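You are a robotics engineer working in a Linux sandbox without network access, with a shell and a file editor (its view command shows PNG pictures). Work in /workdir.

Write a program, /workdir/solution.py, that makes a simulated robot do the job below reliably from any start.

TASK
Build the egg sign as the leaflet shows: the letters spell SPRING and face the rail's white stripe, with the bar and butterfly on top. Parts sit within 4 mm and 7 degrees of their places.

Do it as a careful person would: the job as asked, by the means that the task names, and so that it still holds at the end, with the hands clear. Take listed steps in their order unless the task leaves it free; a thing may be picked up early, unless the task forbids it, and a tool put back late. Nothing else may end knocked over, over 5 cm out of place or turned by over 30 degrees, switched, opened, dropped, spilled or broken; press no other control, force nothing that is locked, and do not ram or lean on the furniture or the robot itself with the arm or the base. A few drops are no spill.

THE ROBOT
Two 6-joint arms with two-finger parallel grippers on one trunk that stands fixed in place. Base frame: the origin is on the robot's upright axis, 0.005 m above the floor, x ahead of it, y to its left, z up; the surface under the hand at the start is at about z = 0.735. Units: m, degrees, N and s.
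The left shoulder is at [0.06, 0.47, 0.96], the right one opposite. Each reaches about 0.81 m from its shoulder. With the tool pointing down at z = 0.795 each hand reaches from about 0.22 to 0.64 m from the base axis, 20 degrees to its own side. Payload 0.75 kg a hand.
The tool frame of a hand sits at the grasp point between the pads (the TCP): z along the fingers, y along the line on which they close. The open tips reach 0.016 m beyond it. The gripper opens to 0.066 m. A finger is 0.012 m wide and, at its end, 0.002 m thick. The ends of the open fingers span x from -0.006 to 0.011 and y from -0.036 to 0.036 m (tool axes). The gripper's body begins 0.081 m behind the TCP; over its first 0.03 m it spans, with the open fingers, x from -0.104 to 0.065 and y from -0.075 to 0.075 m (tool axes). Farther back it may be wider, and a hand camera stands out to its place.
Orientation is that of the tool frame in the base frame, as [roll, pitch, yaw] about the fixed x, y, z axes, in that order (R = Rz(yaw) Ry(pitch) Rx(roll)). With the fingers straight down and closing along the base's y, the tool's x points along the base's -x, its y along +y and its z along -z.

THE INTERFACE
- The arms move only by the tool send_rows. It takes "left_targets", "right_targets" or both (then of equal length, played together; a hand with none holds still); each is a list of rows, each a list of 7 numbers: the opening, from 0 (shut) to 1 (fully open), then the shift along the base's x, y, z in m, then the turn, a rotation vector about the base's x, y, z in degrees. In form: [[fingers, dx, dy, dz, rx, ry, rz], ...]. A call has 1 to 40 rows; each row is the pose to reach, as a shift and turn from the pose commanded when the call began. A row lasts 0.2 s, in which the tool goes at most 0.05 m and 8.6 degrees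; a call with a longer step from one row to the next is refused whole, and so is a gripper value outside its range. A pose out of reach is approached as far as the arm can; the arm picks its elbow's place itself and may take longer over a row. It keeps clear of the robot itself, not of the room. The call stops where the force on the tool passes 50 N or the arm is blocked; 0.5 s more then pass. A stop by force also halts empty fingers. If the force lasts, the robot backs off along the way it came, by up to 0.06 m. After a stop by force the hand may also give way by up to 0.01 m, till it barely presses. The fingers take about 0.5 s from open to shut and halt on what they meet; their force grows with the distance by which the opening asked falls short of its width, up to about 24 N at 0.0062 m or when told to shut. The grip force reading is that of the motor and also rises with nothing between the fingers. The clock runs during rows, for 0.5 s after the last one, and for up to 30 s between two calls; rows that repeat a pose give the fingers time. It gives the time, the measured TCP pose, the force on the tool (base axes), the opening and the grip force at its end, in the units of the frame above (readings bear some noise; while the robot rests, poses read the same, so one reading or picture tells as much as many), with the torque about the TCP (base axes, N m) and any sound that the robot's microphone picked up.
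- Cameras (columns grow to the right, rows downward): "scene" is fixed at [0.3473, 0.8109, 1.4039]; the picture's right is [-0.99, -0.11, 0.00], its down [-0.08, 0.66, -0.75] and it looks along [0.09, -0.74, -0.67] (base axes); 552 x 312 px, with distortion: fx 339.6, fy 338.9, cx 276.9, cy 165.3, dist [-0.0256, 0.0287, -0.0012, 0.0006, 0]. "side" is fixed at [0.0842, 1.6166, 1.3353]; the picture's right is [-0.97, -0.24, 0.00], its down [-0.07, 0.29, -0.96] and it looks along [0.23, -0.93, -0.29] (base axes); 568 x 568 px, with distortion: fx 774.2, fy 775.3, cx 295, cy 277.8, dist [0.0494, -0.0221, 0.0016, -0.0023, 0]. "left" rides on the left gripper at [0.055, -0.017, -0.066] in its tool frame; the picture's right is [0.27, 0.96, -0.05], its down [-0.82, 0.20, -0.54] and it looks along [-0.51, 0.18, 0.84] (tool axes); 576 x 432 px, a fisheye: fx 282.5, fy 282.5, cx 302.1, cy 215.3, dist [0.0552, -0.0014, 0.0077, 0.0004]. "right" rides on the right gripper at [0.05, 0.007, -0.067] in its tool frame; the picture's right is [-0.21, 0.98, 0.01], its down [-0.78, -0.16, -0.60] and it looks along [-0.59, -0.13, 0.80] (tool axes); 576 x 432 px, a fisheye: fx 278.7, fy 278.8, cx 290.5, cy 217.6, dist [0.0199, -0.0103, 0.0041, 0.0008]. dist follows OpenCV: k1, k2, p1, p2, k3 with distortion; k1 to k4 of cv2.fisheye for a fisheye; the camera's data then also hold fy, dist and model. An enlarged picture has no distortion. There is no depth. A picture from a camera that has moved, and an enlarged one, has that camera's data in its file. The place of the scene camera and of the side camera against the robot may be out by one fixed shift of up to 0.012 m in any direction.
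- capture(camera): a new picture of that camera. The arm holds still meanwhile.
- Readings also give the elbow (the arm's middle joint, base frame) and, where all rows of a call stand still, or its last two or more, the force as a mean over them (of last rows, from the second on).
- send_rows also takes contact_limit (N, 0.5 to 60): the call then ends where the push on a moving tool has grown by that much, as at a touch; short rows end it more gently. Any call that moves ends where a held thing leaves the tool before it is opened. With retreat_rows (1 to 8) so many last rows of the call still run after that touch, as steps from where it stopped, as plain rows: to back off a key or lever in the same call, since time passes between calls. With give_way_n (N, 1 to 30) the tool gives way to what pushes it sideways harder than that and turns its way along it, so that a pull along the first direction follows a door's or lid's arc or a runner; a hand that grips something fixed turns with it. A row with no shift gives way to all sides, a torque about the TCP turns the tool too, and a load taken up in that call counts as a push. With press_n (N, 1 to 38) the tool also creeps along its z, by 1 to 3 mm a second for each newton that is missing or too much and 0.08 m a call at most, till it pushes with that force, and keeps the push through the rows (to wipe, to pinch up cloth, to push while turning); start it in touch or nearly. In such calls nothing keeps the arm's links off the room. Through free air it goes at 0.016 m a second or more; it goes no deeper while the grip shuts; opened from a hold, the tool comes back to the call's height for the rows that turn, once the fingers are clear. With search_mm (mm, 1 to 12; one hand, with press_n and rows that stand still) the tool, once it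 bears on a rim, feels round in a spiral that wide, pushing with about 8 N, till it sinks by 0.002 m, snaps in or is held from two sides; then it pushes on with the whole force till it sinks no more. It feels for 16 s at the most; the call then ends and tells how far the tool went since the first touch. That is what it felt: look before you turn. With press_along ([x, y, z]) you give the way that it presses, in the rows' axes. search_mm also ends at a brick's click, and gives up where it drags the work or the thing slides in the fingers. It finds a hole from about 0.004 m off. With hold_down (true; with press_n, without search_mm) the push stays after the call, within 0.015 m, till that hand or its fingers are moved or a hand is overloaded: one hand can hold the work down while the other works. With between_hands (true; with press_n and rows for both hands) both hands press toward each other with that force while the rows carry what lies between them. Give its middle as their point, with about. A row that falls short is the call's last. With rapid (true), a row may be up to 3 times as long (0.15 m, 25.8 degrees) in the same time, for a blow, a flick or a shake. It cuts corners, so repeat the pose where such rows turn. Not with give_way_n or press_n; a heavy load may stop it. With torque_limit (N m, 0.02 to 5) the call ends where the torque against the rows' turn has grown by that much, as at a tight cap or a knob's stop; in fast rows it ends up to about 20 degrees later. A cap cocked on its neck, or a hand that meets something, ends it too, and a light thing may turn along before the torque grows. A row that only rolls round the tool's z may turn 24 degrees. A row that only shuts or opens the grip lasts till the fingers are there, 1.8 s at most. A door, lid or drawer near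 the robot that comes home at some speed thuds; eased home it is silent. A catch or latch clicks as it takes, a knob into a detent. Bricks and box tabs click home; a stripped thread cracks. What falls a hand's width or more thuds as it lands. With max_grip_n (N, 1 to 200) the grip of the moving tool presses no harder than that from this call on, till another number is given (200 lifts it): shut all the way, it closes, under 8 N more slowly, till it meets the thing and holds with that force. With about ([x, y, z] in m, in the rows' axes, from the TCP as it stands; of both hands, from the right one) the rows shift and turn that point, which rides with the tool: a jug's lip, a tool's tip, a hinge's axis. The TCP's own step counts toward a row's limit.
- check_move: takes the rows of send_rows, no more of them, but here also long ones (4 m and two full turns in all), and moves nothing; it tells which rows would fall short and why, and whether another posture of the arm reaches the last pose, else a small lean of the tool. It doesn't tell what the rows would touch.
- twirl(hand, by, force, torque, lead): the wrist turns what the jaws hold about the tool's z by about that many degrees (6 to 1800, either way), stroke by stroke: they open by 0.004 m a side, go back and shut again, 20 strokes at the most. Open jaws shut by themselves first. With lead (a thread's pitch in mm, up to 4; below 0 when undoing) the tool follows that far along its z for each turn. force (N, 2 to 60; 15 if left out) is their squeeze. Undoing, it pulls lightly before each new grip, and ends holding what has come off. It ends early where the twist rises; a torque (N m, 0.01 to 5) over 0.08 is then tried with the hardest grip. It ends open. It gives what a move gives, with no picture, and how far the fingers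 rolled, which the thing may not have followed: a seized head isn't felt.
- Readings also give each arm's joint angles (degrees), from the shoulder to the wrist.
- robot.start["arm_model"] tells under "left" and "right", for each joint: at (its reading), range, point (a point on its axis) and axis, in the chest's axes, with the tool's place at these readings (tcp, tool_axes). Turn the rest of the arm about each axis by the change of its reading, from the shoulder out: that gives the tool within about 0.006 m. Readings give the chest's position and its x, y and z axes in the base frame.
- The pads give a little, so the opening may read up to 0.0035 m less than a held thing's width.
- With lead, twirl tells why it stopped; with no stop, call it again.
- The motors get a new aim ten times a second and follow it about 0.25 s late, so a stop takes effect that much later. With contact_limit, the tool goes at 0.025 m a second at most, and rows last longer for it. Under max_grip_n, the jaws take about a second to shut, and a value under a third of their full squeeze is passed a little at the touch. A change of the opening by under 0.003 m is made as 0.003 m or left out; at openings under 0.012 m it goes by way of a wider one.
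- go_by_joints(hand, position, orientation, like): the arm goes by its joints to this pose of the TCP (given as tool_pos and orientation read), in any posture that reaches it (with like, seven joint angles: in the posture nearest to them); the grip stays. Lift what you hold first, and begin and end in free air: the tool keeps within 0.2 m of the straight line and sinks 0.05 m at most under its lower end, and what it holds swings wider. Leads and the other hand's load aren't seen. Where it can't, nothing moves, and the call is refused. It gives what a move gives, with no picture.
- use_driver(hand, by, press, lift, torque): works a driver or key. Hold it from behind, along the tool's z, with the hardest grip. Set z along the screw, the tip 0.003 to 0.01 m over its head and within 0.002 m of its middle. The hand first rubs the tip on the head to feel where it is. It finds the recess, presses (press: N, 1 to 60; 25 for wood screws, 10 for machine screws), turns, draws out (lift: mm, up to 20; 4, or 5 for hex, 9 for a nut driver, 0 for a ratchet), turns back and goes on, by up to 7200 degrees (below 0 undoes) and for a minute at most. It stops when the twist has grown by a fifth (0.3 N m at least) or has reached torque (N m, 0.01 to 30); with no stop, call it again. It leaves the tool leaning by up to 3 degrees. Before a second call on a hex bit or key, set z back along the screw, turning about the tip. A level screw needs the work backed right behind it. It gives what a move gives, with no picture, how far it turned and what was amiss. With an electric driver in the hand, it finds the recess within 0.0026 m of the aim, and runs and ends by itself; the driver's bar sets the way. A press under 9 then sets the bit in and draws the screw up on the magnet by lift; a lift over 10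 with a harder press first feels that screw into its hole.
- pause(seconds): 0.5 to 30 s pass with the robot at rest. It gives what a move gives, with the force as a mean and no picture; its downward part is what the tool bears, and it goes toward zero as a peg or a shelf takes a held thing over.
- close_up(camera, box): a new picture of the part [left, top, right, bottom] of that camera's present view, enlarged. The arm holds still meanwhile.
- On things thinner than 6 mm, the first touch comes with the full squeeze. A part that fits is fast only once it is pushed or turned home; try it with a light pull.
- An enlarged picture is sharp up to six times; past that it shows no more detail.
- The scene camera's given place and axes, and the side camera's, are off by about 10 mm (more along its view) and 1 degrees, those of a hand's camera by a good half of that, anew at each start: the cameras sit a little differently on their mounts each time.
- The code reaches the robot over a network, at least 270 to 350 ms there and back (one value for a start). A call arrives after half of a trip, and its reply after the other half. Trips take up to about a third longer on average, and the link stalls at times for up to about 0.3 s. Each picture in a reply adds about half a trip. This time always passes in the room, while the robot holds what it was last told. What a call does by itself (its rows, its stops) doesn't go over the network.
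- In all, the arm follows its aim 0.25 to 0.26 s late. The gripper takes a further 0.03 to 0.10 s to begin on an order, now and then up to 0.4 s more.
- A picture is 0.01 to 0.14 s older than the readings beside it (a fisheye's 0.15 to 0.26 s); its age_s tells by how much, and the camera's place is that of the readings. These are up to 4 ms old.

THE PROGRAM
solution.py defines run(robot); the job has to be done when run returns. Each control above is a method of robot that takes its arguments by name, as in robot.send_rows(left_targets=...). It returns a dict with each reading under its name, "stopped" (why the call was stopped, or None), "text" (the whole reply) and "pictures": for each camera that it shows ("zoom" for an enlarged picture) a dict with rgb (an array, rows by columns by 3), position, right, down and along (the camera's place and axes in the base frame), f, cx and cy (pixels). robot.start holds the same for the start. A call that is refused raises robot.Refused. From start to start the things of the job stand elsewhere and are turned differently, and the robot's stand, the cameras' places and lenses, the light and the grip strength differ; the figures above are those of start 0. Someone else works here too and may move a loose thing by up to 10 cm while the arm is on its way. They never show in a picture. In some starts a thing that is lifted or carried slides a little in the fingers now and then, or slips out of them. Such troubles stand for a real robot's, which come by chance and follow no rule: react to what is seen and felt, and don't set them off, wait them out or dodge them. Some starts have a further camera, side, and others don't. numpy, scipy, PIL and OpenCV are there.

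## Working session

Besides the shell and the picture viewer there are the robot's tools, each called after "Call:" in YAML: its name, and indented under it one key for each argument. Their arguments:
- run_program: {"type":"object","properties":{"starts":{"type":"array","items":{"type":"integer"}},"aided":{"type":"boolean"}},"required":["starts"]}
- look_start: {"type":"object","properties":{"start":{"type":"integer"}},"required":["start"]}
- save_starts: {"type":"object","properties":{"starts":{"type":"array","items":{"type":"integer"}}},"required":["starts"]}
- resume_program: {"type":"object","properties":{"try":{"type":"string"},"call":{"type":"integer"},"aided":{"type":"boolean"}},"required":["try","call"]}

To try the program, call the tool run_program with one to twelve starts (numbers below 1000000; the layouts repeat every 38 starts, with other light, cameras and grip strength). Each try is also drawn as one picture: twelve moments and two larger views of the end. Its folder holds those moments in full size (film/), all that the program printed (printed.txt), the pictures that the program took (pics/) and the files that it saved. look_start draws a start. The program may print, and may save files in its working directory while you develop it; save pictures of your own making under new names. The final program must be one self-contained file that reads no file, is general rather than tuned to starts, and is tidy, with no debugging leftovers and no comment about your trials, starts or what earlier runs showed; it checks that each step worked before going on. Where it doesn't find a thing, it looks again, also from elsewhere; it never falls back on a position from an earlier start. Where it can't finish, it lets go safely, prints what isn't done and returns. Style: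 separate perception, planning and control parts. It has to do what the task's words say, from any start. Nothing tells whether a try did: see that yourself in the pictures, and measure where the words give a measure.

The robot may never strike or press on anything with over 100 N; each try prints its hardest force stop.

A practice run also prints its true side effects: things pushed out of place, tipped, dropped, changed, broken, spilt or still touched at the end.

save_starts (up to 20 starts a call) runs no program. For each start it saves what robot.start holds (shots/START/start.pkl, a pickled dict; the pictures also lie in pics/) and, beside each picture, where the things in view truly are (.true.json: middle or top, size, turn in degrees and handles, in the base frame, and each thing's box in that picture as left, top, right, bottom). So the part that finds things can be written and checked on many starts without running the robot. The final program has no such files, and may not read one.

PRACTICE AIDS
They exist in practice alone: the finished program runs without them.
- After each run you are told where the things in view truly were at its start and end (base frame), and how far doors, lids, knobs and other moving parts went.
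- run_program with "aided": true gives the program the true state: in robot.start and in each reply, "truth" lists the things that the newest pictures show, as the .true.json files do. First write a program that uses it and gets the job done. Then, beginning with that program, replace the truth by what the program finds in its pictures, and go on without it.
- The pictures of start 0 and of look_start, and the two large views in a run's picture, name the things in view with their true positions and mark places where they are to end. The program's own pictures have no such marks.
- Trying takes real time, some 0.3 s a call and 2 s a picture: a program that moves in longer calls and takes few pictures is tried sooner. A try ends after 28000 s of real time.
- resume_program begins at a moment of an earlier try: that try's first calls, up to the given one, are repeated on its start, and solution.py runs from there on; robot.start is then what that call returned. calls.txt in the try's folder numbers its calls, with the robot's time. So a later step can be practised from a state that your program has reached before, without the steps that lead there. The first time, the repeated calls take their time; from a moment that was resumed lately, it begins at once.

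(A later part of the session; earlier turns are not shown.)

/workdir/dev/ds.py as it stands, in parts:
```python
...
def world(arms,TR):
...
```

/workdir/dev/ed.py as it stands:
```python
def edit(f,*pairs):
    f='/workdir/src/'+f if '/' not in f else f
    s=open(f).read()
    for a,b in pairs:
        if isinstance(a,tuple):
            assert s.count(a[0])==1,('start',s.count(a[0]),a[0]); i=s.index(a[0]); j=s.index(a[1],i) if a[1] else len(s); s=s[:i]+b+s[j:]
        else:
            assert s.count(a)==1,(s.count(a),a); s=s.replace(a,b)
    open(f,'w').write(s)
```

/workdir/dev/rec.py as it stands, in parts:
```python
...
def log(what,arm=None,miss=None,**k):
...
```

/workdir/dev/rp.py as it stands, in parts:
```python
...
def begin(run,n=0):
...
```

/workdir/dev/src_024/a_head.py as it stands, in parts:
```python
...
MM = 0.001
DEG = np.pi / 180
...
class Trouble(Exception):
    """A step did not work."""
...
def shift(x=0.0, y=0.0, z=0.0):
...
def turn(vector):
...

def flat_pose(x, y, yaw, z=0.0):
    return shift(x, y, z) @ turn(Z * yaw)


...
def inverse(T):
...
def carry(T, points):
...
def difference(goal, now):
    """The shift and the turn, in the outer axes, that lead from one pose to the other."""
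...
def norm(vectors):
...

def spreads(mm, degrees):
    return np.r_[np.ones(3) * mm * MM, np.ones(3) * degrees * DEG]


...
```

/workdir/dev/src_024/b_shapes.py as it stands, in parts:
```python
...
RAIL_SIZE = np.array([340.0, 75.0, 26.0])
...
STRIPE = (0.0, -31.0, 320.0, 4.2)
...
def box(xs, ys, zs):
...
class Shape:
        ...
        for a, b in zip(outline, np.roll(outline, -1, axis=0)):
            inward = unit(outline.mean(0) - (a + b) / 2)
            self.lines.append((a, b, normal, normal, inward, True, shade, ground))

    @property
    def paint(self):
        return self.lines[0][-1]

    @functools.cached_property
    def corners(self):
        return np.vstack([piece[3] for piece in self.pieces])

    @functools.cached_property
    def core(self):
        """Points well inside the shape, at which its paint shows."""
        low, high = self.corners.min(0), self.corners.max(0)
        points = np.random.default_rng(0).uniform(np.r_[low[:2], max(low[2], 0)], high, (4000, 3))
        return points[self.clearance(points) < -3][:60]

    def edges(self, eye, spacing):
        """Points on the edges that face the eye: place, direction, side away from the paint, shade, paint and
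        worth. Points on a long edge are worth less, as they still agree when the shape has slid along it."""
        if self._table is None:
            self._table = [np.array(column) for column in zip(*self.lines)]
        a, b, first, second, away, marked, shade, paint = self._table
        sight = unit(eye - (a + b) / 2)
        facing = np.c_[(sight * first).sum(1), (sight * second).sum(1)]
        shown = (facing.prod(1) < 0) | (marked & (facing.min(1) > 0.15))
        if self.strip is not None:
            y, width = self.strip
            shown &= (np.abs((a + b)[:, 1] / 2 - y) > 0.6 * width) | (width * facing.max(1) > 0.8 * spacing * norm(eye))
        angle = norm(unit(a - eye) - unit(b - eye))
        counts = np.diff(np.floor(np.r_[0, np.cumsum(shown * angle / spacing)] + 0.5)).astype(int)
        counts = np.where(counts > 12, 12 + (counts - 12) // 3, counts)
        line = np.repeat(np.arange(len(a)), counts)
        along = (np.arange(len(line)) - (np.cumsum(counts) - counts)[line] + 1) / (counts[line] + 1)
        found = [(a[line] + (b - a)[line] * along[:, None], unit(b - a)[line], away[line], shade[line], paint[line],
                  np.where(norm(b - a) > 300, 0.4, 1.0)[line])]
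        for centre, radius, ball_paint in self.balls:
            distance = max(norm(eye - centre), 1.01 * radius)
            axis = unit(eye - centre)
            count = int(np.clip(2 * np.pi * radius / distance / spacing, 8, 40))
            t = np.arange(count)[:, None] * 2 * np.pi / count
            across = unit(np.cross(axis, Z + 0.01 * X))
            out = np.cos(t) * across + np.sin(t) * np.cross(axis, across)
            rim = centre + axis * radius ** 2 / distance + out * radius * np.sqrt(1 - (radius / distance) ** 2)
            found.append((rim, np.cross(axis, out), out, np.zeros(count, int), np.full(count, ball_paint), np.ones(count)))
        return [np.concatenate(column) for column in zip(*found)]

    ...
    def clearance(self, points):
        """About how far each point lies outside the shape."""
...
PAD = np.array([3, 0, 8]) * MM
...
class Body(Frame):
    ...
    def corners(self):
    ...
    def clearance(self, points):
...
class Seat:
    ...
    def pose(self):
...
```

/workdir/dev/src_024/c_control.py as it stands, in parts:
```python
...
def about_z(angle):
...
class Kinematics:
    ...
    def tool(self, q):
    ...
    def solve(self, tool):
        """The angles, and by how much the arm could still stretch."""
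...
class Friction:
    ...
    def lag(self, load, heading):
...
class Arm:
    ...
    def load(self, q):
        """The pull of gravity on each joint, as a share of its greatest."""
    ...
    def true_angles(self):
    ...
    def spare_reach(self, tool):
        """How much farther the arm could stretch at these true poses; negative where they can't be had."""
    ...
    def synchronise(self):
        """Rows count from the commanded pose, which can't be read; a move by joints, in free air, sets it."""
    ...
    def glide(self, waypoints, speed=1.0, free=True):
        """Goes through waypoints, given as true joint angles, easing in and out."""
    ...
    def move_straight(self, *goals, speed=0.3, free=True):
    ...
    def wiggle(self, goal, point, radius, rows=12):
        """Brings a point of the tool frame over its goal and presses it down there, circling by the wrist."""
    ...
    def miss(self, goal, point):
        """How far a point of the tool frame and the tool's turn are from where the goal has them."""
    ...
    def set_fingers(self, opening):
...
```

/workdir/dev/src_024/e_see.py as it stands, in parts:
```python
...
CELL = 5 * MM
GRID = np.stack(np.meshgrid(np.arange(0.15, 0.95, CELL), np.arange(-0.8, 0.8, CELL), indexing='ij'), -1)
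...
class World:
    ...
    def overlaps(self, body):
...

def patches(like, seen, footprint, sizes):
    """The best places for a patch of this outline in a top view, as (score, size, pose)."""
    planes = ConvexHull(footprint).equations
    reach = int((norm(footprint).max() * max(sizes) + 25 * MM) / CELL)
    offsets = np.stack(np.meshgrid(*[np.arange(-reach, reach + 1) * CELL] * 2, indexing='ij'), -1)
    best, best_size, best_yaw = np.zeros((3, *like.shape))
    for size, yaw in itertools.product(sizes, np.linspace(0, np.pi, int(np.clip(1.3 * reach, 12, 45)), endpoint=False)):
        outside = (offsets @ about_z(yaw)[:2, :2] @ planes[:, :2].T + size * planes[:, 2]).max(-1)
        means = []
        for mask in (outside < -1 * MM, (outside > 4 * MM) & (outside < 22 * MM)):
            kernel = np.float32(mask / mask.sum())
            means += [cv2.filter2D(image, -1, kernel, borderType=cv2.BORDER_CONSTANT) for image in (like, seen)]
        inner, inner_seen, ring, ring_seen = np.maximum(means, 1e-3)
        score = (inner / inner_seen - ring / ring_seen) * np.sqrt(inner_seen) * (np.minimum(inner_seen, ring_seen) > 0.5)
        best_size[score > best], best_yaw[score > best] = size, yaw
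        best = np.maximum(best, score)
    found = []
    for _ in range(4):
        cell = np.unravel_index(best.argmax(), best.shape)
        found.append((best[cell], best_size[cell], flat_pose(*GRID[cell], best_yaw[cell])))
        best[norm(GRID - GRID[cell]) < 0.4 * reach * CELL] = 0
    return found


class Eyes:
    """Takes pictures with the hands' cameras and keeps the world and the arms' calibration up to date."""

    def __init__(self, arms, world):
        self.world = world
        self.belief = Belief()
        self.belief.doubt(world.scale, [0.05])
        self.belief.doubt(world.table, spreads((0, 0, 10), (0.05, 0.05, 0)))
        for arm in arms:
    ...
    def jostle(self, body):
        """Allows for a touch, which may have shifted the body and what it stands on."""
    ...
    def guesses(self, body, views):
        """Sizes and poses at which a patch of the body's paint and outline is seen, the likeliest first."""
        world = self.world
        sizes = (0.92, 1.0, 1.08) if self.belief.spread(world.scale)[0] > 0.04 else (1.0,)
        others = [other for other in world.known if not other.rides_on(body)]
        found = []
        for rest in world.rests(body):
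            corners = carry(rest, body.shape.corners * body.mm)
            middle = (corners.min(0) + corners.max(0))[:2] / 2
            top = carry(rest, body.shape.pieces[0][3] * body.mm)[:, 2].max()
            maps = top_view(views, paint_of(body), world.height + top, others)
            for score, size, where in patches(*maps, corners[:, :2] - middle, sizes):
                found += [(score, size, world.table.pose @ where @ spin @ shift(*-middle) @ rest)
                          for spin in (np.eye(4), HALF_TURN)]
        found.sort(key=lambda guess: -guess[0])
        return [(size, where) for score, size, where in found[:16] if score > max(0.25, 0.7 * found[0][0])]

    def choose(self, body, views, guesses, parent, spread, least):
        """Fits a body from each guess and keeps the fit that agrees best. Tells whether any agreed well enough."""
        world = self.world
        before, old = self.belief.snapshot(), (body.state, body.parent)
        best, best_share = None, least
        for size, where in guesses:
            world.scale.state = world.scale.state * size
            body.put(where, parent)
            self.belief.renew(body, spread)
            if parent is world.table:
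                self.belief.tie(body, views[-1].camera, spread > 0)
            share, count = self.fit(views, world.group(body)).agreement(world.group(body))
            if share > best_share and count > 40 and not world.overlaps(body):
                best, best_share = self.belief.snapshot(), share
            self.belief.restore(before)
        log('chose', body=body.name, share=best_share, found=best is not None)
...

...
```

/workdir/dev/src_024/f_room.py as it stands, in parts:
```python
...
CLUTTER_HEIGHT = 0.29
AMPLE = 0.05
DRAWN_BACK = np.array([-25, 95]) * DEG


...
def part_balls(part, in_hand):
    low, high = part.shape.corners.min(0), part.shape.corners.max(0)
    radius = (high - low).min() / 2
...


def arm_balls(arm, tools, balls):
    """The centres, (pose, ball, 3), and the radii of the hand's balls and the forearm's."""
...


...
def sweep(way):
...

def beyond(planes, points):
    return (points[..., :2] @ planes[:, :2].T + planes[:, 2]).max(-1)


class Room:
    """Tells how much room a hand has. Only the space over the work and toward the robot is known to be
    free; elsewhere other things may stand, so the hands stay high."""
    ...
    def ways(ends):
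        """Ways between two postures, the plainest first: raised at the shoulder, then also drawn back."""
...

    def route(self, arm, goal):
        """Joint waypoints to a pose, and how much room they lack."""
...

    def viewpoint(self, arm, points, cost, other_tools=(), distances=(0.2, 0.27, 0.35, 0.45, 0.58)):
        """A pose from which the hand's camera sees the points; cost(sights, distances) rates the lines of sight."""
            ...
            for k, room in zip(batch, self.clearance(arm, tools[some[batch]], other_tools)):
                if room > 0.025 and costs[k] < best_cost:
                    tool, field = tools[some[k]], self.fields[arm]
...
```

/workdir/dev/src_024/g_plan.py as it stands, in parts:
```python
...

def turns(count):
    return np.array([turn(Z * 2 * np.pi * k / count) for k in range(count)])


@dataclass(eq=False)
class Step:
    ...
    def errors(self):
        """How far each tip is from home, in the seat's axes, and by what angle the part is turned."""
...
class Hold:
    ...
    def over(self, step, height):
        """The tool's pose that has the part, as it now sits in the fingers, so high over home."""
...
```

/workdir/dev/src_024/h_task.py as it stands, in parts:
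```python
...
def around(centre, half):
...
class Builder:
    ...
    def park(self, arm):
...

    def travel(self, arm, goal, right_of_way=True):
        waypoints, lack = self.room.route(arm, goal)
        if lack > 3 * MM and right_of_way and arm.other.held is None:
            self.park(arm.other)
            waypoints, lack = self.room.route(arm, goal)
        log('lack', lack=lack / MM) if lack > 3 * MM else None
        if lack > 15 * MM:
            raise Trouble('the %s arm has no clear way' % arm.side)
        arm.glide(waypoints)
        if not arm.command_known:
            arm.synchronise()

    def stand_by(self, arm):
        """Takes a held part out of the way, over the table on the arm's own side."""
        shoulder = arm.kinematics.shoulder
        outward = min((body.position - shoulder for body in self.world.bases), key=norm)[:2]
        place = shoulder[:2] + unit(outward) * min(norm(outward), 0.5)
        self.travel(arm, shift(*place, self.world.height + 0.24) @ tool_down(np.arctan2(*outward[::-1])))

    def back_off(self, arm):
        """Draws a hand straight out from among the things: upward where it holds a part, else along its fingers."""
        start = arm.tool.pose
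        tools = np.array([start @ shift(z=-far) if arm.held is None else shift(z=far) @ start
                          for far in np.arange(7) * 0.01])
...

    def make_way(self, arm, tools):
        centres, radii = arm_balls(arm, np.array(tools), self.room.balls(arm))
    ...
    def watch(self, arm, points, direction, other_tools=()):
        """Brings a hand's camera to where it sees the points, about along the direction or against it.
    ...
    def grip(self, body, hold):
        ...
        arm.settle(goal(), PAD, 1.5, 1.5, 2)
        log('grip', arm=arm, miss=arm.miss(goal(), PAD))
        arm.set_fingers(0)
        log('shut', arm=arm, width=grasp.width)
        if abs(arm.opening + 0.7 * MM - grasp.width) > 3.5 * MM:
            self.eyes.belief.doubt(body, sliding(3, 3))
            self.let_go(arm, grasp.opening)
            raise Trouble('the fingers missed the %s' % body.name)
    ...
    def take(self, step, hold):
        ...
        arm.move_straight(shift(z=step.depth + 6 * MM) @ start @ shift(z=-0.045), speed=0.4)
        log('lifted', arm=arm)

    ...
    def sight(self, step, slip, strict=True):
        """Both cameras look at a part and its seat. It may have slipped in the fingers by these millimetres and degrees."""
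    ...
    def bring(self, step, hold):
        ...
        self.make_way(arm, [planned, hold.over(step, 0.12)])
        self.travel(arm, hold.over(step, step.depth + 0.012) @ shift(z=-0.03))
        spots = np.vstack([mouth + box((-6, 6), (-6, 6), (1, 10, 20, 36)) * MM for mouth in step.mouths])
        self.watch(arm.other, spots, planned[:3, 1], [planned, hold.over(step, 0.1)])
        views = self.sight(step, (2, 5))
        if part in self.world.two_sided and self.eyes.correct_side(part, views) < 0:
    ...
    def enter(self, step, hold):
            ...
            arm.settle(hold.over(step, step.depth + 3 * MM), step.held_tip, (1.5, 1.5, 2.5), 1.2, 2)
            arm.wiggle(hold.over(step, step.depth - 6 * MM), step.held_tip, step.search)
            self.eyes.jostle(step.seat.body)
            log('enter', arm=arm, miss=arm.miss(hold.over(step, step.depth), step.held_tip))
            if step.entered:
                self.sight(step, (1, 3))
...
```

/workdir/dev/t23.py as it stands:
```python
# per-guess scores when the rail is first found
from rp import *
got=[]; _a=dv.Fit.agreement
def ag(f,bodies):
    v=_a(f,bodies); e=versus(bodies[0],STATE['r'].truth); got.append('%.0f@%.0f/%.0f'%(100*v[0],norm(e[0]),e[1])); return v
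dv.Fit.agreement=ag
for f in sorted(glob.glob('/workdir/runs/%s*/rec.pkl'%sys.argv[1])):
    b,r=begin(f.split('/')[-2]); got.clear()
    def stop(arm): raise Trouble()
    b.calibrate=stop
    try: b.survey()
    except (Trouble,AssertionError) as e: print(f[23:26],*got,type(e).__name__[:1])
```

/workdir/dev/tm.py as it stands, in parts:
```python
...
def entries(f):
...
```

View /workdir/dev/m.png

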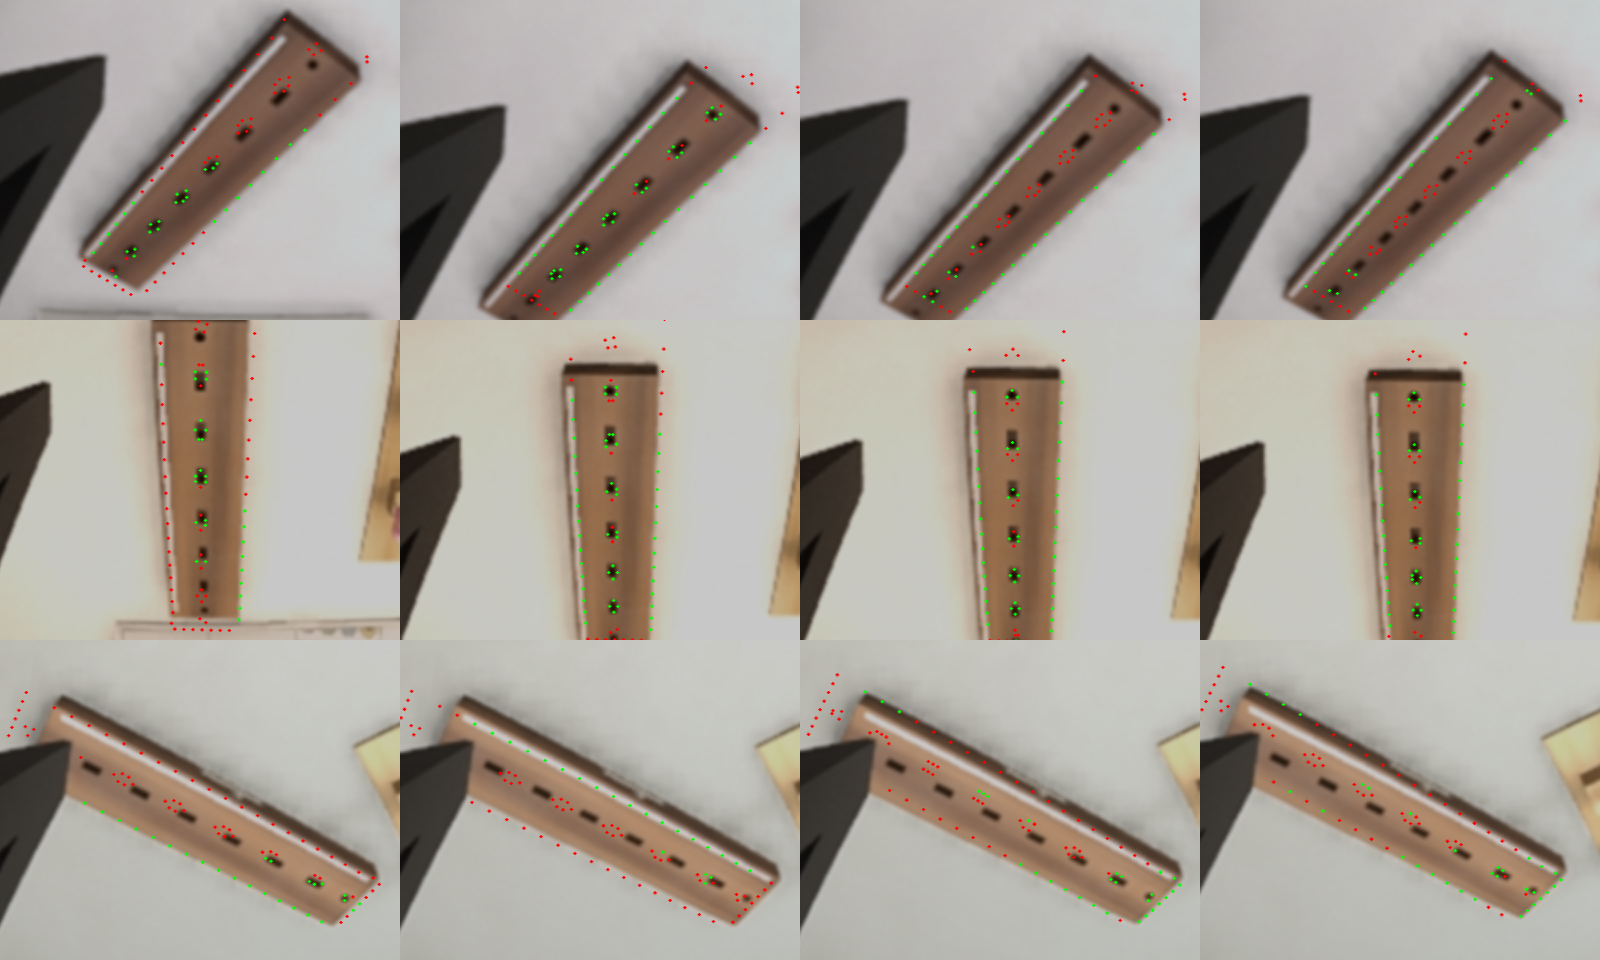

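```bash
cd /workdir && export OMP_NUM_THREADS=1 && cat > /tmp/e.py <<'EOF'
import sys; sys.path.insert(0,'/workdir/dev')
from ed import edit
edit('e_see.py',(('def patches(like, seen, footprint, sizes):','class Eyes:'),'''def patches(like, seen, footprint):
    """The best places for a patch of this outline in a top view, as (score, pose)."""
    planes = ConvexHull(footprint).equations
    reach = int((norm(footprint).max() + 25 * MM) / CELL)
    offsets = np.stack(np.meshgrid(*[np.arange(-reach, reach + 1) * CELL] * 2, indexing='ij'), -1)
    best, best_yaw = np.zeros((2, *like.shape))
    for yaw in np.arange(0, 180, 4) * DEG:
        outside = beyond(planes, offsets @ about_z(yaw)[:2, :2])
        means = []
        for mask in (outside < -1 * MM, (outside > 4 * MM) & (outside < 22 * MM)):
            kernel = np.float32(mask / mask.sum())
            means += [cv2.filter2D(image, -1, kernel, borderType=cv2.BORDER_CONSTANT) for image in (like, seen)]
        inner, inner_seen, ring, ring_seen = np.maximum(means, 1e-3)
        score = (inner / inner_seen - ring / ring_seen) * np.sqrt(inner_seen)
        score[np.minimum(inner_seen, ring_seen) < 0.5] = 0
        best_yaw[score > best] = yaw
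        best = np.maximum(best, score)
    found = []
    for _ in range(4):
        cell = np.unravel_index(best.argmax(), best.shape)
        found.append((best[cell], flat_pose(*GRID[cell], best_yaw[cell])))
        best[norm(GRID - GRID[cell]) < 0.4 * reach * CELL] = 0
    return found


'''),
('''        sizes = (0.92, 1.0, 1.08) if self.belief''','''        sizes = (0.9, 0.95, 1.0, 1.05, 1.1) if self.belief'''),
(('            for score, size, where in patches(*maps','    def choose('),'''            for score, where in patches(*maps, corners[:, :2] - middle):
                found += [(score, world.table.pose @ where @ spin @ shift(*-middle) @ rest) for spin in turns(2)]
        found.sort(key=lambda guess: -guess[0])
        return [(size, where) for score, where in found[:16] if score > max(0.25, 0.7 * found[0][0]) for size in sizes]

    def plausible(self, body, views):
        """Rules out a body that cuts into another one, and a rail whose stripe isn't seen on its side."""
        def lightness(y):
            points = carry(body.drawing, box(np.linspace(-150, 150, 60), [y], [RAIL_SIZE[2] + 1]))
            colours = self.colours(views, points, self.world.known)
            return np.median(colours) if len(colours) > 10 else np.nan

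        striped = body is not self.world.rail or lightness(STRIPE[1]) > 1.3 * lightness(-STRIPE[1])
        log('stripe', ratio=lightness(STRIPE[1]) / lightness(-STRIPE[1])) if body is self.world.rail else None
        return striped and not self.world.overlaps(body)

'''),
('count > 40 and not world.overlaps(body):','count > 40 and self.plausible(body, views):'))
edit('f_room.py',('''def beyond(planes, points):
    return (points[..., :2] @ planes[:, :2].T + planes[:, 2]).max(-1)


''',''))
edit('g_plan.py',('''def turns(count):
    return np.array([turn(Z * 2 * np.pi * k / count) for k in range(count)])


''',''))
edit('a_head.py',('''def flat_pose(''','''def turns(count):
    return np.array([turn(Z * 2 * np.pi * k / count) for k in range(count)])


def flat_pose('''),('''def spreads(''','''def beyond(planes, points):
    """How far points lie outside a convex patch of the table, given by the equations of its sides."""
    return (points[..., :2] @ planes[:, :2].T + planes[:, 2]).max(-1)


def spreads('''))
edit('h_task.py',(('            arm.wiggle(hold.over(step, step.depth - 6 * MM)','            if step.entered:'),'''            for radius in (step.search, 2 * step.search, 2 * step.search):
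                if not step.entered:
                    arm.wiggle(hold.over(step, step.depth - 6 * MM), step.held_tip, radius)
                    log('enter', arm=arm, miss=arm.miss(hold.over(step, step.depth), step.held_tip))
            self.eyes.jostle(step.seat.body)
'''))
EOF
python /tmp/e.py; cd dev; sed -i "s/except (Trouble,AssertionError) as e: print(f\[23:26\],\*got,type(e).__name__\[:1\])/except (Trouble,AssertionError) as e: print(f[23:26],r.n,len(got),*sorted(got,key=lambda g:-int(g.split('@')[0]))[:3],type(e).__name__[:1],report(b.world,r.truth,[b.world.rail]),[l.split('=')[1][:4] for l in open('log.txt') if 'stripe' in l])/" t23.py; python t23.py 023 > /tmp/o.txt & python t23.py '02[56]'; wait; cat /tmp/o.txt
```

```text
127 6 30 88@34/-2 87@4/-3 86@10/-3 T rai 33,8,0/-2 ['1.55', '1.58']
128 9 70 100@6/-2 100@10/-1 100@23/-1 T rai -3,13,-0/0 ['0.60', '1.61', '0.70', '0.70', '0.70', '1.44']
129 6 40 100@10/-2 100@11/-2 100@12/-2 T rai -1,10,-2/-2 ['1.58']
130 6 20 100@11/-1 100@14/-1 100@18/-1 T rai 8,7,1/-1 ['0.52', '0.52', '0.52', '0.52', '0.52', '1.89']
131 6 10 100@19/-1 100@12/-0 98@12/-1 T rai -17,-8,2/-1 ['0.60', '0.61', '1.65']
132 6 20 100@17/-2 100@16/-2 100@17/-2 T rai -5,-16,-3/-2 ['0.57', '0.57', '0.57', '0.57', '0.58', '1.71']
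128 9 70 100@5/-2 100@11/-1 100@25/-1 T rai -3,13,-0/1 ['0.60', '1.62', '0.69', '0.69', '0.69', '1.44']
147 12 100 100@19/-1 100@11/-1 100@7/-1 T rai -26,14,9/-1 ['1.47', '1.50', '1.48']
162 21 190 100@16/1 100@12/1 100@21/1 T rai 27,19,-12/-8 ['1.65', '1.70', '1.69', '0.82', '1.46', '1.46']
165 6 40 100@4/-2 100@11/-2 100@20/-1 T rai 2,3,2/-2 ['0.63', '0.62', '0.61', '0.61', '1.58']
167 6 20 100@8/-2 100@8/-2 100@10/-2 T rai -4,7,-1/-2 ['1.64']
168 6 40 100@14/-1 100@18/-1 100@23/-1 T rai 10,10,2/-1 ['0.62', '0.62', '0.62', '0.62', '1.58']
169 6 40 99@19/-1 98@19/-1 98@14/-1 T rai 17,-10,-3/-1 ['0.63', '1.59', '1.60', '1.57']
170 6 30 100@25/-2 100@21/-2 100@20/-2 T rai -11,-22,-5/-2 ['0.68', '0.68', '0.68', '0.68', '0.68', '1.45']
171 6 40 100@31/0 100@21/0 98@16/1 T rai -29,7,-10/0 ['0.52', '1.81', '1.83']
172 9 80 100@50/3 98@46/3 98@43/3 T rai -31,39,-5/3 ['1.62', '1.62', '0.60', '0.60', '1.65']
173 6 40 100@32/-2 100@24/-2 100@16/-2 T rai -29,-13,2/-2 ['1.49', '1.49']
175 6 20 100@9/2 100@6/2 97@7/2 T rai -8,4,-4/2 ['0.65', '1.52']
100 6 20 100@22/0 100@25/0 98@21/1 T rai 5,-20,-7/0 ['1.65', '1.66', '1.66']
101 6 40 98@45/0 98@34/0 96@26/-0 T rai -32,10,-3/0 ['1.51', '1.51']
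102 9 80 100@8/-1 100@14/-1 100@23/-1 T rai 3,-0,-7/-1 ['0.64', '0.64', '0.65', '0.65', '0.67', '1.54']
103 6 10 100@21/2 98@29/1 94@41/1 T rai -16,12,-8/2 ['0.64', '0.67', '1.53', '1.53', '1.54']
104 6 40 100@34/-4 100@31/-4 100@30/-4 T rai -24,-24,-2/-4 ['1.73']
107 6 20 100@16/1 100@13/1 100@16/1 T rai -12,1,-10/1 ['0.56', '0.56', '0.56', '0.56', '1.74', '1.74']
108 6 30 100@20/-1 100@17/-0 100@19/0 T rai -12,11,-10/-1 ['1.62']
110 15 90 100@16/-3 100@13/-3 100@14/-3 T rai 5,19,-13/-2 ['1.57', '0.66', '0.66', '1.39', '1.39']
111 6 20 100@22/-2 100@17/-2 100@15/-2 T rai -22,0,5/-2 ['1.67']
112 6 10 100@10/-0 100@12/-0 100@15/-0 T rai -2,-4,-8/-0 ['1.60']
114 6 10 100@13/-6 100@16/-6 99@27/-6 T rai -1,-13,3/-6 ['0.60', '0.55', '0.54', '0.53', '1.84', '1.84', '1.85']
115 9 60 100@23/4 100@25/4 100@23/4 T rai -21,9,2/4 ['1.76', '1.76', '1.79']
```

```bash
cd /workdir && python - <<'EOF'
import sys; sys.path.insert(0,'/workdir/dev')
from ed import edit
edit('e_see.py',('(0.9, 0.95, 1.0, 1.05, 1.1)','(1.0, 0.95, 1.05, 0.9, 1.1)'),('> 1.3 * lightness','> 1.2 * lightness'),("        log('stripe', ratio=lightness(STRIPE[1]) / lightness(-STRIPE[1])) if body is self.world.rail else None\n",''))
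EOF
cd dev; cat > t25.py <<'EOF'
# true slips: change of the held thing's place in the read tool frame from call to call
from rp import *
for f in sorted(glob.glob('/workdir/runs/%s*/rec.pkl'%sys.argv[1])):
    last={}; out=[]
    for i,n,k,o in entries(f):
        if n!='send_rows' or isinstance(o,str): continue
        side=list(k)[0].split('_')[0]
        T=pose(Rotation.from_euler('xyz',o[side+'_orientation'],degrees=True).as_matrix(),o[side+'_tool_pos'])
        L=[t for t in o.get('truth') or [] if t['name'] in('letter egg','beaded spindle','top bar','wooden butterfly')]
        if k[side+'_targets'][0][0]>0 or not L: last.pop(side,0); continue
        t=min(L,key=lambda t:norm(T[:3,3]-t['centre'])); c=carry(inverse(T),t['centre'])/MM
        if side in last and last[side][1]==t['name'] and norm(c)<60 and norm(c-last[side][0])>3.5: out.append('#%d%s%s'%(i,t['name'].split()[1][:3],(c-last[side][0]).round().astype(int).tolist()))
        if norm(c)<60: last[side]=c,t['name']
        else: last.pop(side,0)
    print(f[23:26],*out[:7])
EOF
python t25.py '02[36]' | tr -d ' '
```

```text
100#73egg[-3,4,-1]#74egg[-3,-2,0]#117egg[-4,6,-1]#118egg[-4,-2,0]#161egg[-5,5,-1]#162egg[-3,-2,1]#205egg[-3,3,0]
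101#263egg[-1,-2,3]#306egg[1,0,4]#349spi[-5,-7,-1]#393spi[13,1,5]#444bar[-8,-6,-1]#491but[-6,-3,-2]
102#75egg[8,-6,12]#125egg[4,-1,4]#216egg[-1,4,-1]#258egg[-2,4,-2]#302egg[4,4,-3]#303egg[-5,5,3]#353spi[-2,-1,11]
103#73egg[1,-6,23]#74egg[3,7,5]#119egg[1,-7,19]#120egg[2,5,5]#165egg[2,0,-5]#262egg[-4,-3,11]#307egg[1,4,-7]
104#74egg[-2,-2,-2]#202egg[-3,1,-2]#244egg[-4,-3,3]#348spi[25,2,8]#407spi[-7,-11,-1]#458bar[9,14,8]#459bar[-4,1,0]
107#72egg[2,3,-1]#280egg[-3,-2,-1]#364spi[-1,7,-1]#417bar[3,4,1]#464but[3,4,-1]
108#70egg[3,-9,5]#120egg[1,-6,5]#162egg[1,-7,4]#205egg[-4,-5,4]#249egg[1,5,4]#255egg[1,0,3]#292egg[-1,6,0]
110#128egg[1,-1,4]#214egg[1,-2,9]#316egg[0,-2,4]
111#72egg[12,-9,11]#114egg[10,-16,5]#155egg[9,-10,0]#208egg[7,-11,1]#250egg[9,-14,2]#298egg[-4,10,-4]#496but[4,-3,9]
112#74egg[0,-10,4]#115egg[-5,-8,2]#156egg[-1,-9,3]#199egg[-1,-7,2]#243egg[-9,-4,1]#285egg[3,8,3]#329spi[9,0,2]
114#77egg[-5,-1,-6]#119egg[-3,-1,-2]#164egg[-5,-2,0]#205egg[-4,0,0]#249egg[-2,-4,2]#293egg[-1,-3,6]#334spi[1,5,6]
115#100egg[-3,-2,-2]#183egg[-3,-1,-2]#226egg[-2,-1,4]#268egg[-3,0,-1]#404bar[3,3,0]#450but[-2,4,-4]
128#344spi[3,-1,3]#385spi[4,-1,3]
147#64egg[-1,1,-3]#129egg[-3,3,0]#173egg[0,0,5]#300egg[-2,1,-4]#301egg[12,-1,-10]#324egg[10,3,2]#379egg[-4,3,-4]
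162#89egg[-3,3,4]#90egg[-3,0,2]#186egg[-4,2,3]#187egg[-3,-1,1]#228egg[-5,2,6]#276egg[-4,3,1]#319egg[-4,2,3]
165#71egg[6,0,-1]#200egg[-4,-2,3]#244egg[-6,-2,0]#287egg[-5,-1,0]
167#95egg[-2,-12,2]#137egg[-14,-7,0]#178egg[-14,-3,-1]#238egg[3,-14,2]#280egg[-11,-8,-5]#320egg[3,-9,5]#361spi[2,-12,-3]
168#54egg[-13,-12,-3]#55egg[5,10,2]#83egg[-12,-7,-5]
169#72egg[13,-6,5]#73egg[1,9,-1]#157egg[11,-6,1]#158egg[1,9,1]#200egg[1,-5,0]#307egg[-4,-7,0]#349spi[5,8,3]
170#83egg[4,-2,2]#169egg[3,0,-12]#212egg[5,-1,-10]#256egg[6,1,-3]#300egg[4,-2,0]#345egg[-2,-3,2]#346egg[-4,3,2]
171#72egg[-4,2,0]#113egg[-4,2,0]#156egg[-7,6,0]#157egg[-3,-3,1]#200egg[-4,2,4]#242egg[2,-1,4]#244egg[-9,3,2]
172#76egg[14,-1,-3]#120egg[13,-1,-1]#165egg[15,-2,-1]#209egg[-6,-9,0]#210egg[-6,9,1]#253egg[-5,-9,0]#254egg[-5,9,1]
173#72egg[-5,3,0]#158egg[-5,2,-1]#249egg[-4,5,-2]#297egg[-6,2,0]#337egg[-6,1,6]#381egg[5,-3,-2]#463spi[-2,4,-4]
175#103egg[4,-1,3]#148egg[3,-1,1]#194egg[4,-2,1]
```

```bash
cd /workdir && for d in runs/02[236]*; do echo "$(basename $d | cut -c10-) $(grep '== put\|tips' $d/log.txt | grep -A1 '== put' | grep -o 'angle=.*' | cut -c7- | awk '{printf "%.0f ",$1}')"; done;  f(){ grep -v 'scores' runs/$1/log.txt | awk -v a=$2 -v b=$3 '{n=substr($1,2)+0} n>=a&&n<=b' | cut -c1-130; }; f 026_start147 284 310; cd dev; python t20.py 026_start147 297 302 'letter egg' right | cut -c1-150
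```

```text
30 1 2 1 1 1 1 0 0 1 1 1 
33 3 0 1 2 4 
37 0 1 1 3 1 0 1 1 9 3 
41 3 1 1 1 1 1 0 0 2 
6 1 1 2 1 1 1 1 1 1 4 1 
100 0 1 0 1 0 1 1 1 1 1 
101 1 1 1 1 1 1 1 1 0 1 
102 3 3 2 2 1 2 2 1 1 0 
103 1 1 1 1 2 1 1 1 1 0 1 0 0 
104 1 2 1 0 1 1 2 0 1 1 3 
107 1 1 1 1 1 1 0 1 0 1 
108 4 1 1 1 3 3 3 0 1 1 
110 0 0 1 2 1 3 0 1 1 0 
111 1 1 0 1 1 1 1 0 1 2 
112 0 1 1 1 1 1 1 1 0 1 
114 1 1 1 1 1 3 1 1 0 1 
115 0 1 2 1 1 1 2 1 0 1 
128 2 1 1 1 2 0 0 4 1 0 
147 2 1 1 1 1 42 1 1 0 1 1 1 1 0 7 1 
162 3 2 1 3 1 1 1 0 1 1 3 
165 1 1 1 1 1 0 0 0 1 0 
167 0 1 2 1 1 0 1 1 2 1 
168 
169 1 1 1 0 1 1 0 3 1 0 
170 1 0 1 1 0 1 1 1 1 1 1 
171 1 1 1 2 1 1 1 0 2 1 1 1 
172 1 1 1 1 1 0 0 1 1 0 
173 2 0 1 1 2 1 1 1 0 1 1 1 
175 2 1 1 0 1 0 0 2 1 2 
#286   tips at=[[-0.8, 0.1, 0.3]] angle=0.2324
#286 == take egg I side=right cost=2.758 grasp=13
#290 chose body=egg I share=0.9013 found=True
#296 grip 0.2,-0.2,-0.2/-0.1,0.1,-0.2 op24.2 F4,6,-2
#297 shut op8.5 F5,6,0 width=0.008509
#299 lifted op8.5 F-1,-1,1
#299 == put egg I cost=0.9964 home=True
#306 chose body=egg I share=0.933 found=True
#306   tips at=[[-61.3, -10.1, 73.7]] angle=41.91
#306 TROUBLE the egg I or its seat has moved
#308 == hand over egg I cost=5.993
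297 send_rows right 3 521.1 [ 0.473 -0.136  0.815] [179.8, 40.2, 109.2] 0.0085 29.9 ([0.478, -0.152, 0.782], -72.0, 0) 
298 send_rows right 10 524.0 [ 0.476 -0.134  0.842] [178.1, 39.8, 108.1] 0.0085 30.2 ([0.481, -0.15, 0.809], -72.0, 1) 
299 send_rows right 8 526.4 [ 0.462 -0.11   0.869] [179.7, 40.5, 108.9] 0.0085 30.3 ([0.467, -0.126, 0.837], -72.0, 1) 
300 send_rows right 31 533.5 [0.43  0.056 0.882] [171.8, 23.4, -119.4] 0.0086 29.7 ([0.429, 0.064, 0.851], 66.0, 20) 
301 send_rows right 8 535.9 [0.426 0.084 0.876] [-178.0, 37.1, -92.0] 0.0086 30.1 ([0.427, 0.082, 0.847], 85.0, 42) 
302 send_rows left_ 22 541.1 [0.427 0.084 0.876] [-177.8, 37.2, -91.9] 0.0085 29.9 ([0.428, 0.083, 0.847], 85.0, 43) 
```

```bash
cd /workdir/dev; cat > t26.py <<'EOF'
from rp import *
for run,ck,calls in (('026_start168',53,(54,55)),('026_start147',299,(300,301))):
    b,r=begin(run,ck); arm=b.holder; part=arm.held
    for m in pickle.load(open('/workdir/runs/%s/moves.pkl'%run,'rb')):
        if m['n'] in calls:
            for c in m['c'][::3]:
                q=c+arm.friction.lag(arm.load(c),np.zeros(6)); q=q+arm.errors.state[:6]+arm.errors.state[6:]*arm.load(q); T=arm.kinematics.tool(q)
                P=carry(T@part.state,part.shape.corners*part.mm); g=min((o.clearance(P).min(),o.name) for o in b.world.known if o is not part)
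                print(m['n'],(q/DEG).round(),T[:3,3],'%.0f %s'%(g[0]/MM,g[1]),'table %.0f'%((P[:,2].min()-b.world.height)/MM))
EOF
python t26.py
```

```text
55 [ 52.  50.  74. -39.  94. 142.] [ 0.393 -0.245  0.867] 10 egg N table 71
55 [ 52.  48.  72. -33.  91. 128.] [ 0.39  -0.225  0.869] -2 egg N table 70
55 [ 52.  50.  69. -22.  87. 102.] [ 0.377 -0.189  0.844] 5 egg N table 47
55 [ 51.  52.  66. -11.  82.  77.] [ 0.365 -0.147  0.827] 37 letter board table 34
55 [51. 53. 62.  0. 77. 52.] [ 0.354 -0.101  0.818] 26 rail table 31
55 [51. 55. 59. 11. 72. 26.] [ 0.348 -0.053  0.818] 23 rail table 32
55 [51. 57. 56. 22. 67.  1.] [ 0.345 -0.006  0.827] 24 rail table 38
55 [ 51.  58.  52.  34.  62. -25.] [0.348 0.038 0.843] 31 rail table 50
55 [ 51.  60.  49.  45.  57. -50.] [0.356 0.077 0.866] 44 rail table 69
55 [ 50.  62.  46.  56.  53. -75.] [0.369 0.11  0.893] 72 rail table 97
55 [ 50.  65.  44.  62.  50. -91.] [0.377 0.124 0.878] 59 rail table 84
55 [ 50.  69.  44.  62.  50. -91.] [0.373 0.12  0.843] 23 rail table 48
301 [ 53.  78.   7. -35. 113. 116.] [ 0.466 -0.107  0.899] 61 egg S table 99
301 [ 53.  68.   7. -35. 113. 116.] [ 0.468 -0.105  0.988] 108 egg G table 187
301 [ 52.  64.  12. -29. 106. 102.] [ 0.474 -0.091  0.986] 107 egg S table 183
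301 [ 52.  64.  16. -21.  98.  81.] [ 0.471 -0.062  0.957] 70 egg S table 155
301 [ 52.  64.  20. -13.  90.  61.] [ 0.464 -0.033  0.933] 42 egg S table 130
301 [51. 63. 25. -6. 82. 40.] [ 0.454 -0.006  0.912] 27 egg P table 110
301 [51. 63. 29.  2. 74. 19.] [0.444 0.02  0.896] 9 egg P table 94
301 [51. 63. 33. 10. 66. -2.] [0.434 0.044 0.885] 4 egg R table 83
301 [ 51.  62.  37.  18.  58. -23.] [0.428 0.064 0.878] -4 egg R table 76
301 [ 51.  62.  41.  25.  50. -42.] [0.426 0.079 0.873] -2 egg R table 73
301 [ 51.  62.  42.  28.  47. -49.] [0.426 0.084 0.872] 4 egg R table 72
```

```bash
cd /workdir && cat > /tmp/e.py <<'EOF'
import sys; sys.path.insert(0,'/workdir/dev')
from ed import edit
edit('b_shapes.py',('''    def edges(self, eye, spacing):''','''    @functools.cached_property
    def filling(self):
        """Balls as thick as the shape that fill it: their centres and their radius."""
        low, high = self.corners.min(0), self.corners.max(0)
        radius = (high - low).min() / 2
        centres = box(*(np.linspace(a + radius, b - radius, int((b - a) / (1.6 * radius))) for a, b in zip(low, high)))
        return centres[self.clearance(centres) < -1], radius

    def edges(self, eye, spacing):'''))
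edit('f_room.py',(('    low, high = part.shape.corners.min(0)','def arm_balls'),'''    centres, radius = part.shape.filling
    return np.insert(carry(in_hand, centres * part.mm), 3, radius * part.mm, axis=1)


'''),
('AMPLE = 0.05\n','AMPLE = 0.05\nFREE_AIR = 0.025\n'),
(('    def route(self, arm, goal):','    def viewpoint('),'''    def way_out(self, arm, start):
        """The nearest pose in free air to which a hand can go straight, upward and back along its fingers."""
        moves = box(*[np.arange(7) * 0.014] * 2, [0])
        tools = np.array([shift(z=up * share) @ start @ shift(z=-back * share)
                          for up, back, _ in moves for share in np.linspace(0, 1, 14)])
        room = np.where(arm.spare_reach(tools) >= min(arm.spare_reach(start), 0), self.clearance(arm, tools), -1)
        room = room.reshape(len(moves), -1)
        worth = 3 * np.minimum(room.min(1), 5 * MM) + np.minimum(room[:, -1], FREE_AIR) - 0.15 * norm(moves)
        return tools.reshape(len(moves), -1, 4, 4)[worth.argmax(), -1]

    def route(self, arm, goal):
        """Joint waypoints to a pose, and how much room they lack."""
        ends = np.array([arm.true_angles(), arm.kinematics.solve(goal)[0]])
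        at_ends = self.clearance(arm, arm.kinematics.tool(ends))

        def lack(way, stride):
            path = [np.linspace(a, b, int(length / stride) + 2) for a, b, length in zip(way, way[1:], sweep(way))]
            tools = arm.kinematics.tool(np.vstack(path))
            away = norm(tools[:, None, :3, 3] - tools[[0, -1], :3, 3])
            needed = np.minimum((at_ends - 2 * MM + 0.2 * np.maximum(away - 0.03, 0)).min(1), FREE_AIR)
            return max((needed - self.clearance(arm, tools)).max(), 0)

        best = None, np.inf
        for way in self.ways(ends):
            if lack(way, 4 * DEG) < best[1] - 1 * MM:
                best = min(best, (way[1:], lack(way, 0.8 * DEG)), key=lambda option: option[1])
            if best[1] <= 2 * MM:
                break
        return best

'''),('if room > 0.025 and','if room > FREE_AIR and'))
edit('h_task.py',(('    def travel(self','    def stand_by('),'''    def travel(self, arm, goal, right_of_way=True):
        """Goes straight out from among the things, through free air, and straight in again."""
        self.back_off(arm)
        waypoints, lack = self.room.route(arm, self.room.way_out(arm, goal))
        if lack > 3 * MM and right_of_way and arm.other.held is None:
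            self.park(arm.other)
            return self.travel(arm, goal, False)
        log('lack', lack=lack / MM) if lack > 3 * MM else None
        if lack > 15 * MM:
            raise Trouble('the %s arm has no clear way' % arm.side)
        arm.glide(waypoints)
        if not arm.command_known:
            arm.synchronise()
        if norm(difference(goal, arm.kinematics.tool(waypoints[-1]))[:3]) > 0.01:
            arm.move_straight(goal, speed=0.4)

    def back_off(self, arm):
        goal = self.room.way_out(arm, arm.tool.pose)
        if norm(goal[:3, 3] - arm.tool.position) > 0.01:
            log('out', miss=difference(goal, arm.tool.pose), room=self.room.clearance(arm, goal[None])[0] / MM)
            arm.move_straight(goal, speed=0.3, free=False)

'''),
(('''    def back_off(self, arm):
        """Draws''','    def make_way('),''),
(('''        start = arm.tool.pose
        arm.move_straight(shift(z=step.depth + 6''',"        log('lifted'"),'''        arm.move_straight(shift(z=step.depth + 8 * MM) @ arm.tool.pose, speed=0.12, free=False)
'''),
(('        self.travel(arm, hold.over(step, step.depth + 0.012)','        views = self.sight(step, (2, 5))'),'''        self.travel(arm, self.room.way_out(arm, hold.over(step, step.depth + 5 * MM)))
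        places = [*(step.mouths + 0.007 * Z), *(step.mouths + 0.03 * Z), *carry(part.pose, step.tips)]
        spots = np.vstack([around(place, 0.006) for place in places])
        self.watch(arm.other, spots, planned[:3, 1], [planned, hold.over(step, 0.1)])
'''),
('''        log('grip', arm=arm, miss=arm.miss(goal(), PAD))
        arm.set_fingers(0)
        log('shut', arm=arm, width=grasp.width)
        if abs(arm.opening + 0.7 * MM - grasp.width) > 3.5 * MM:''','''        log('grip', arm=arm, miss=arm.miss(goal(), PAD))
        blocked = norm(arm.miss(goal(), PAD)[:3]) > 6 * MM
        if not blocked:
            arm.set_fingers(0)
        log('shut', arm=arm, width=grasp.width)
        if blocked or abs(arm.opening + 0.7 * MM - grasp.width) > 3.5 * MM:'''))
EOF
python /tmp/e.py; grep -h ' grip ' runs/02[36]*/log.txt | awk '{split($3,a,"[,/]"); d=sqrt(a[1]^2+a[2]^2+a[3]^2); print int(d)}' | sort -n | uniq -c | tr '\n' ' '
```

```text
    147 0     116 1       5 2       2 3       1 4       1 9 
```

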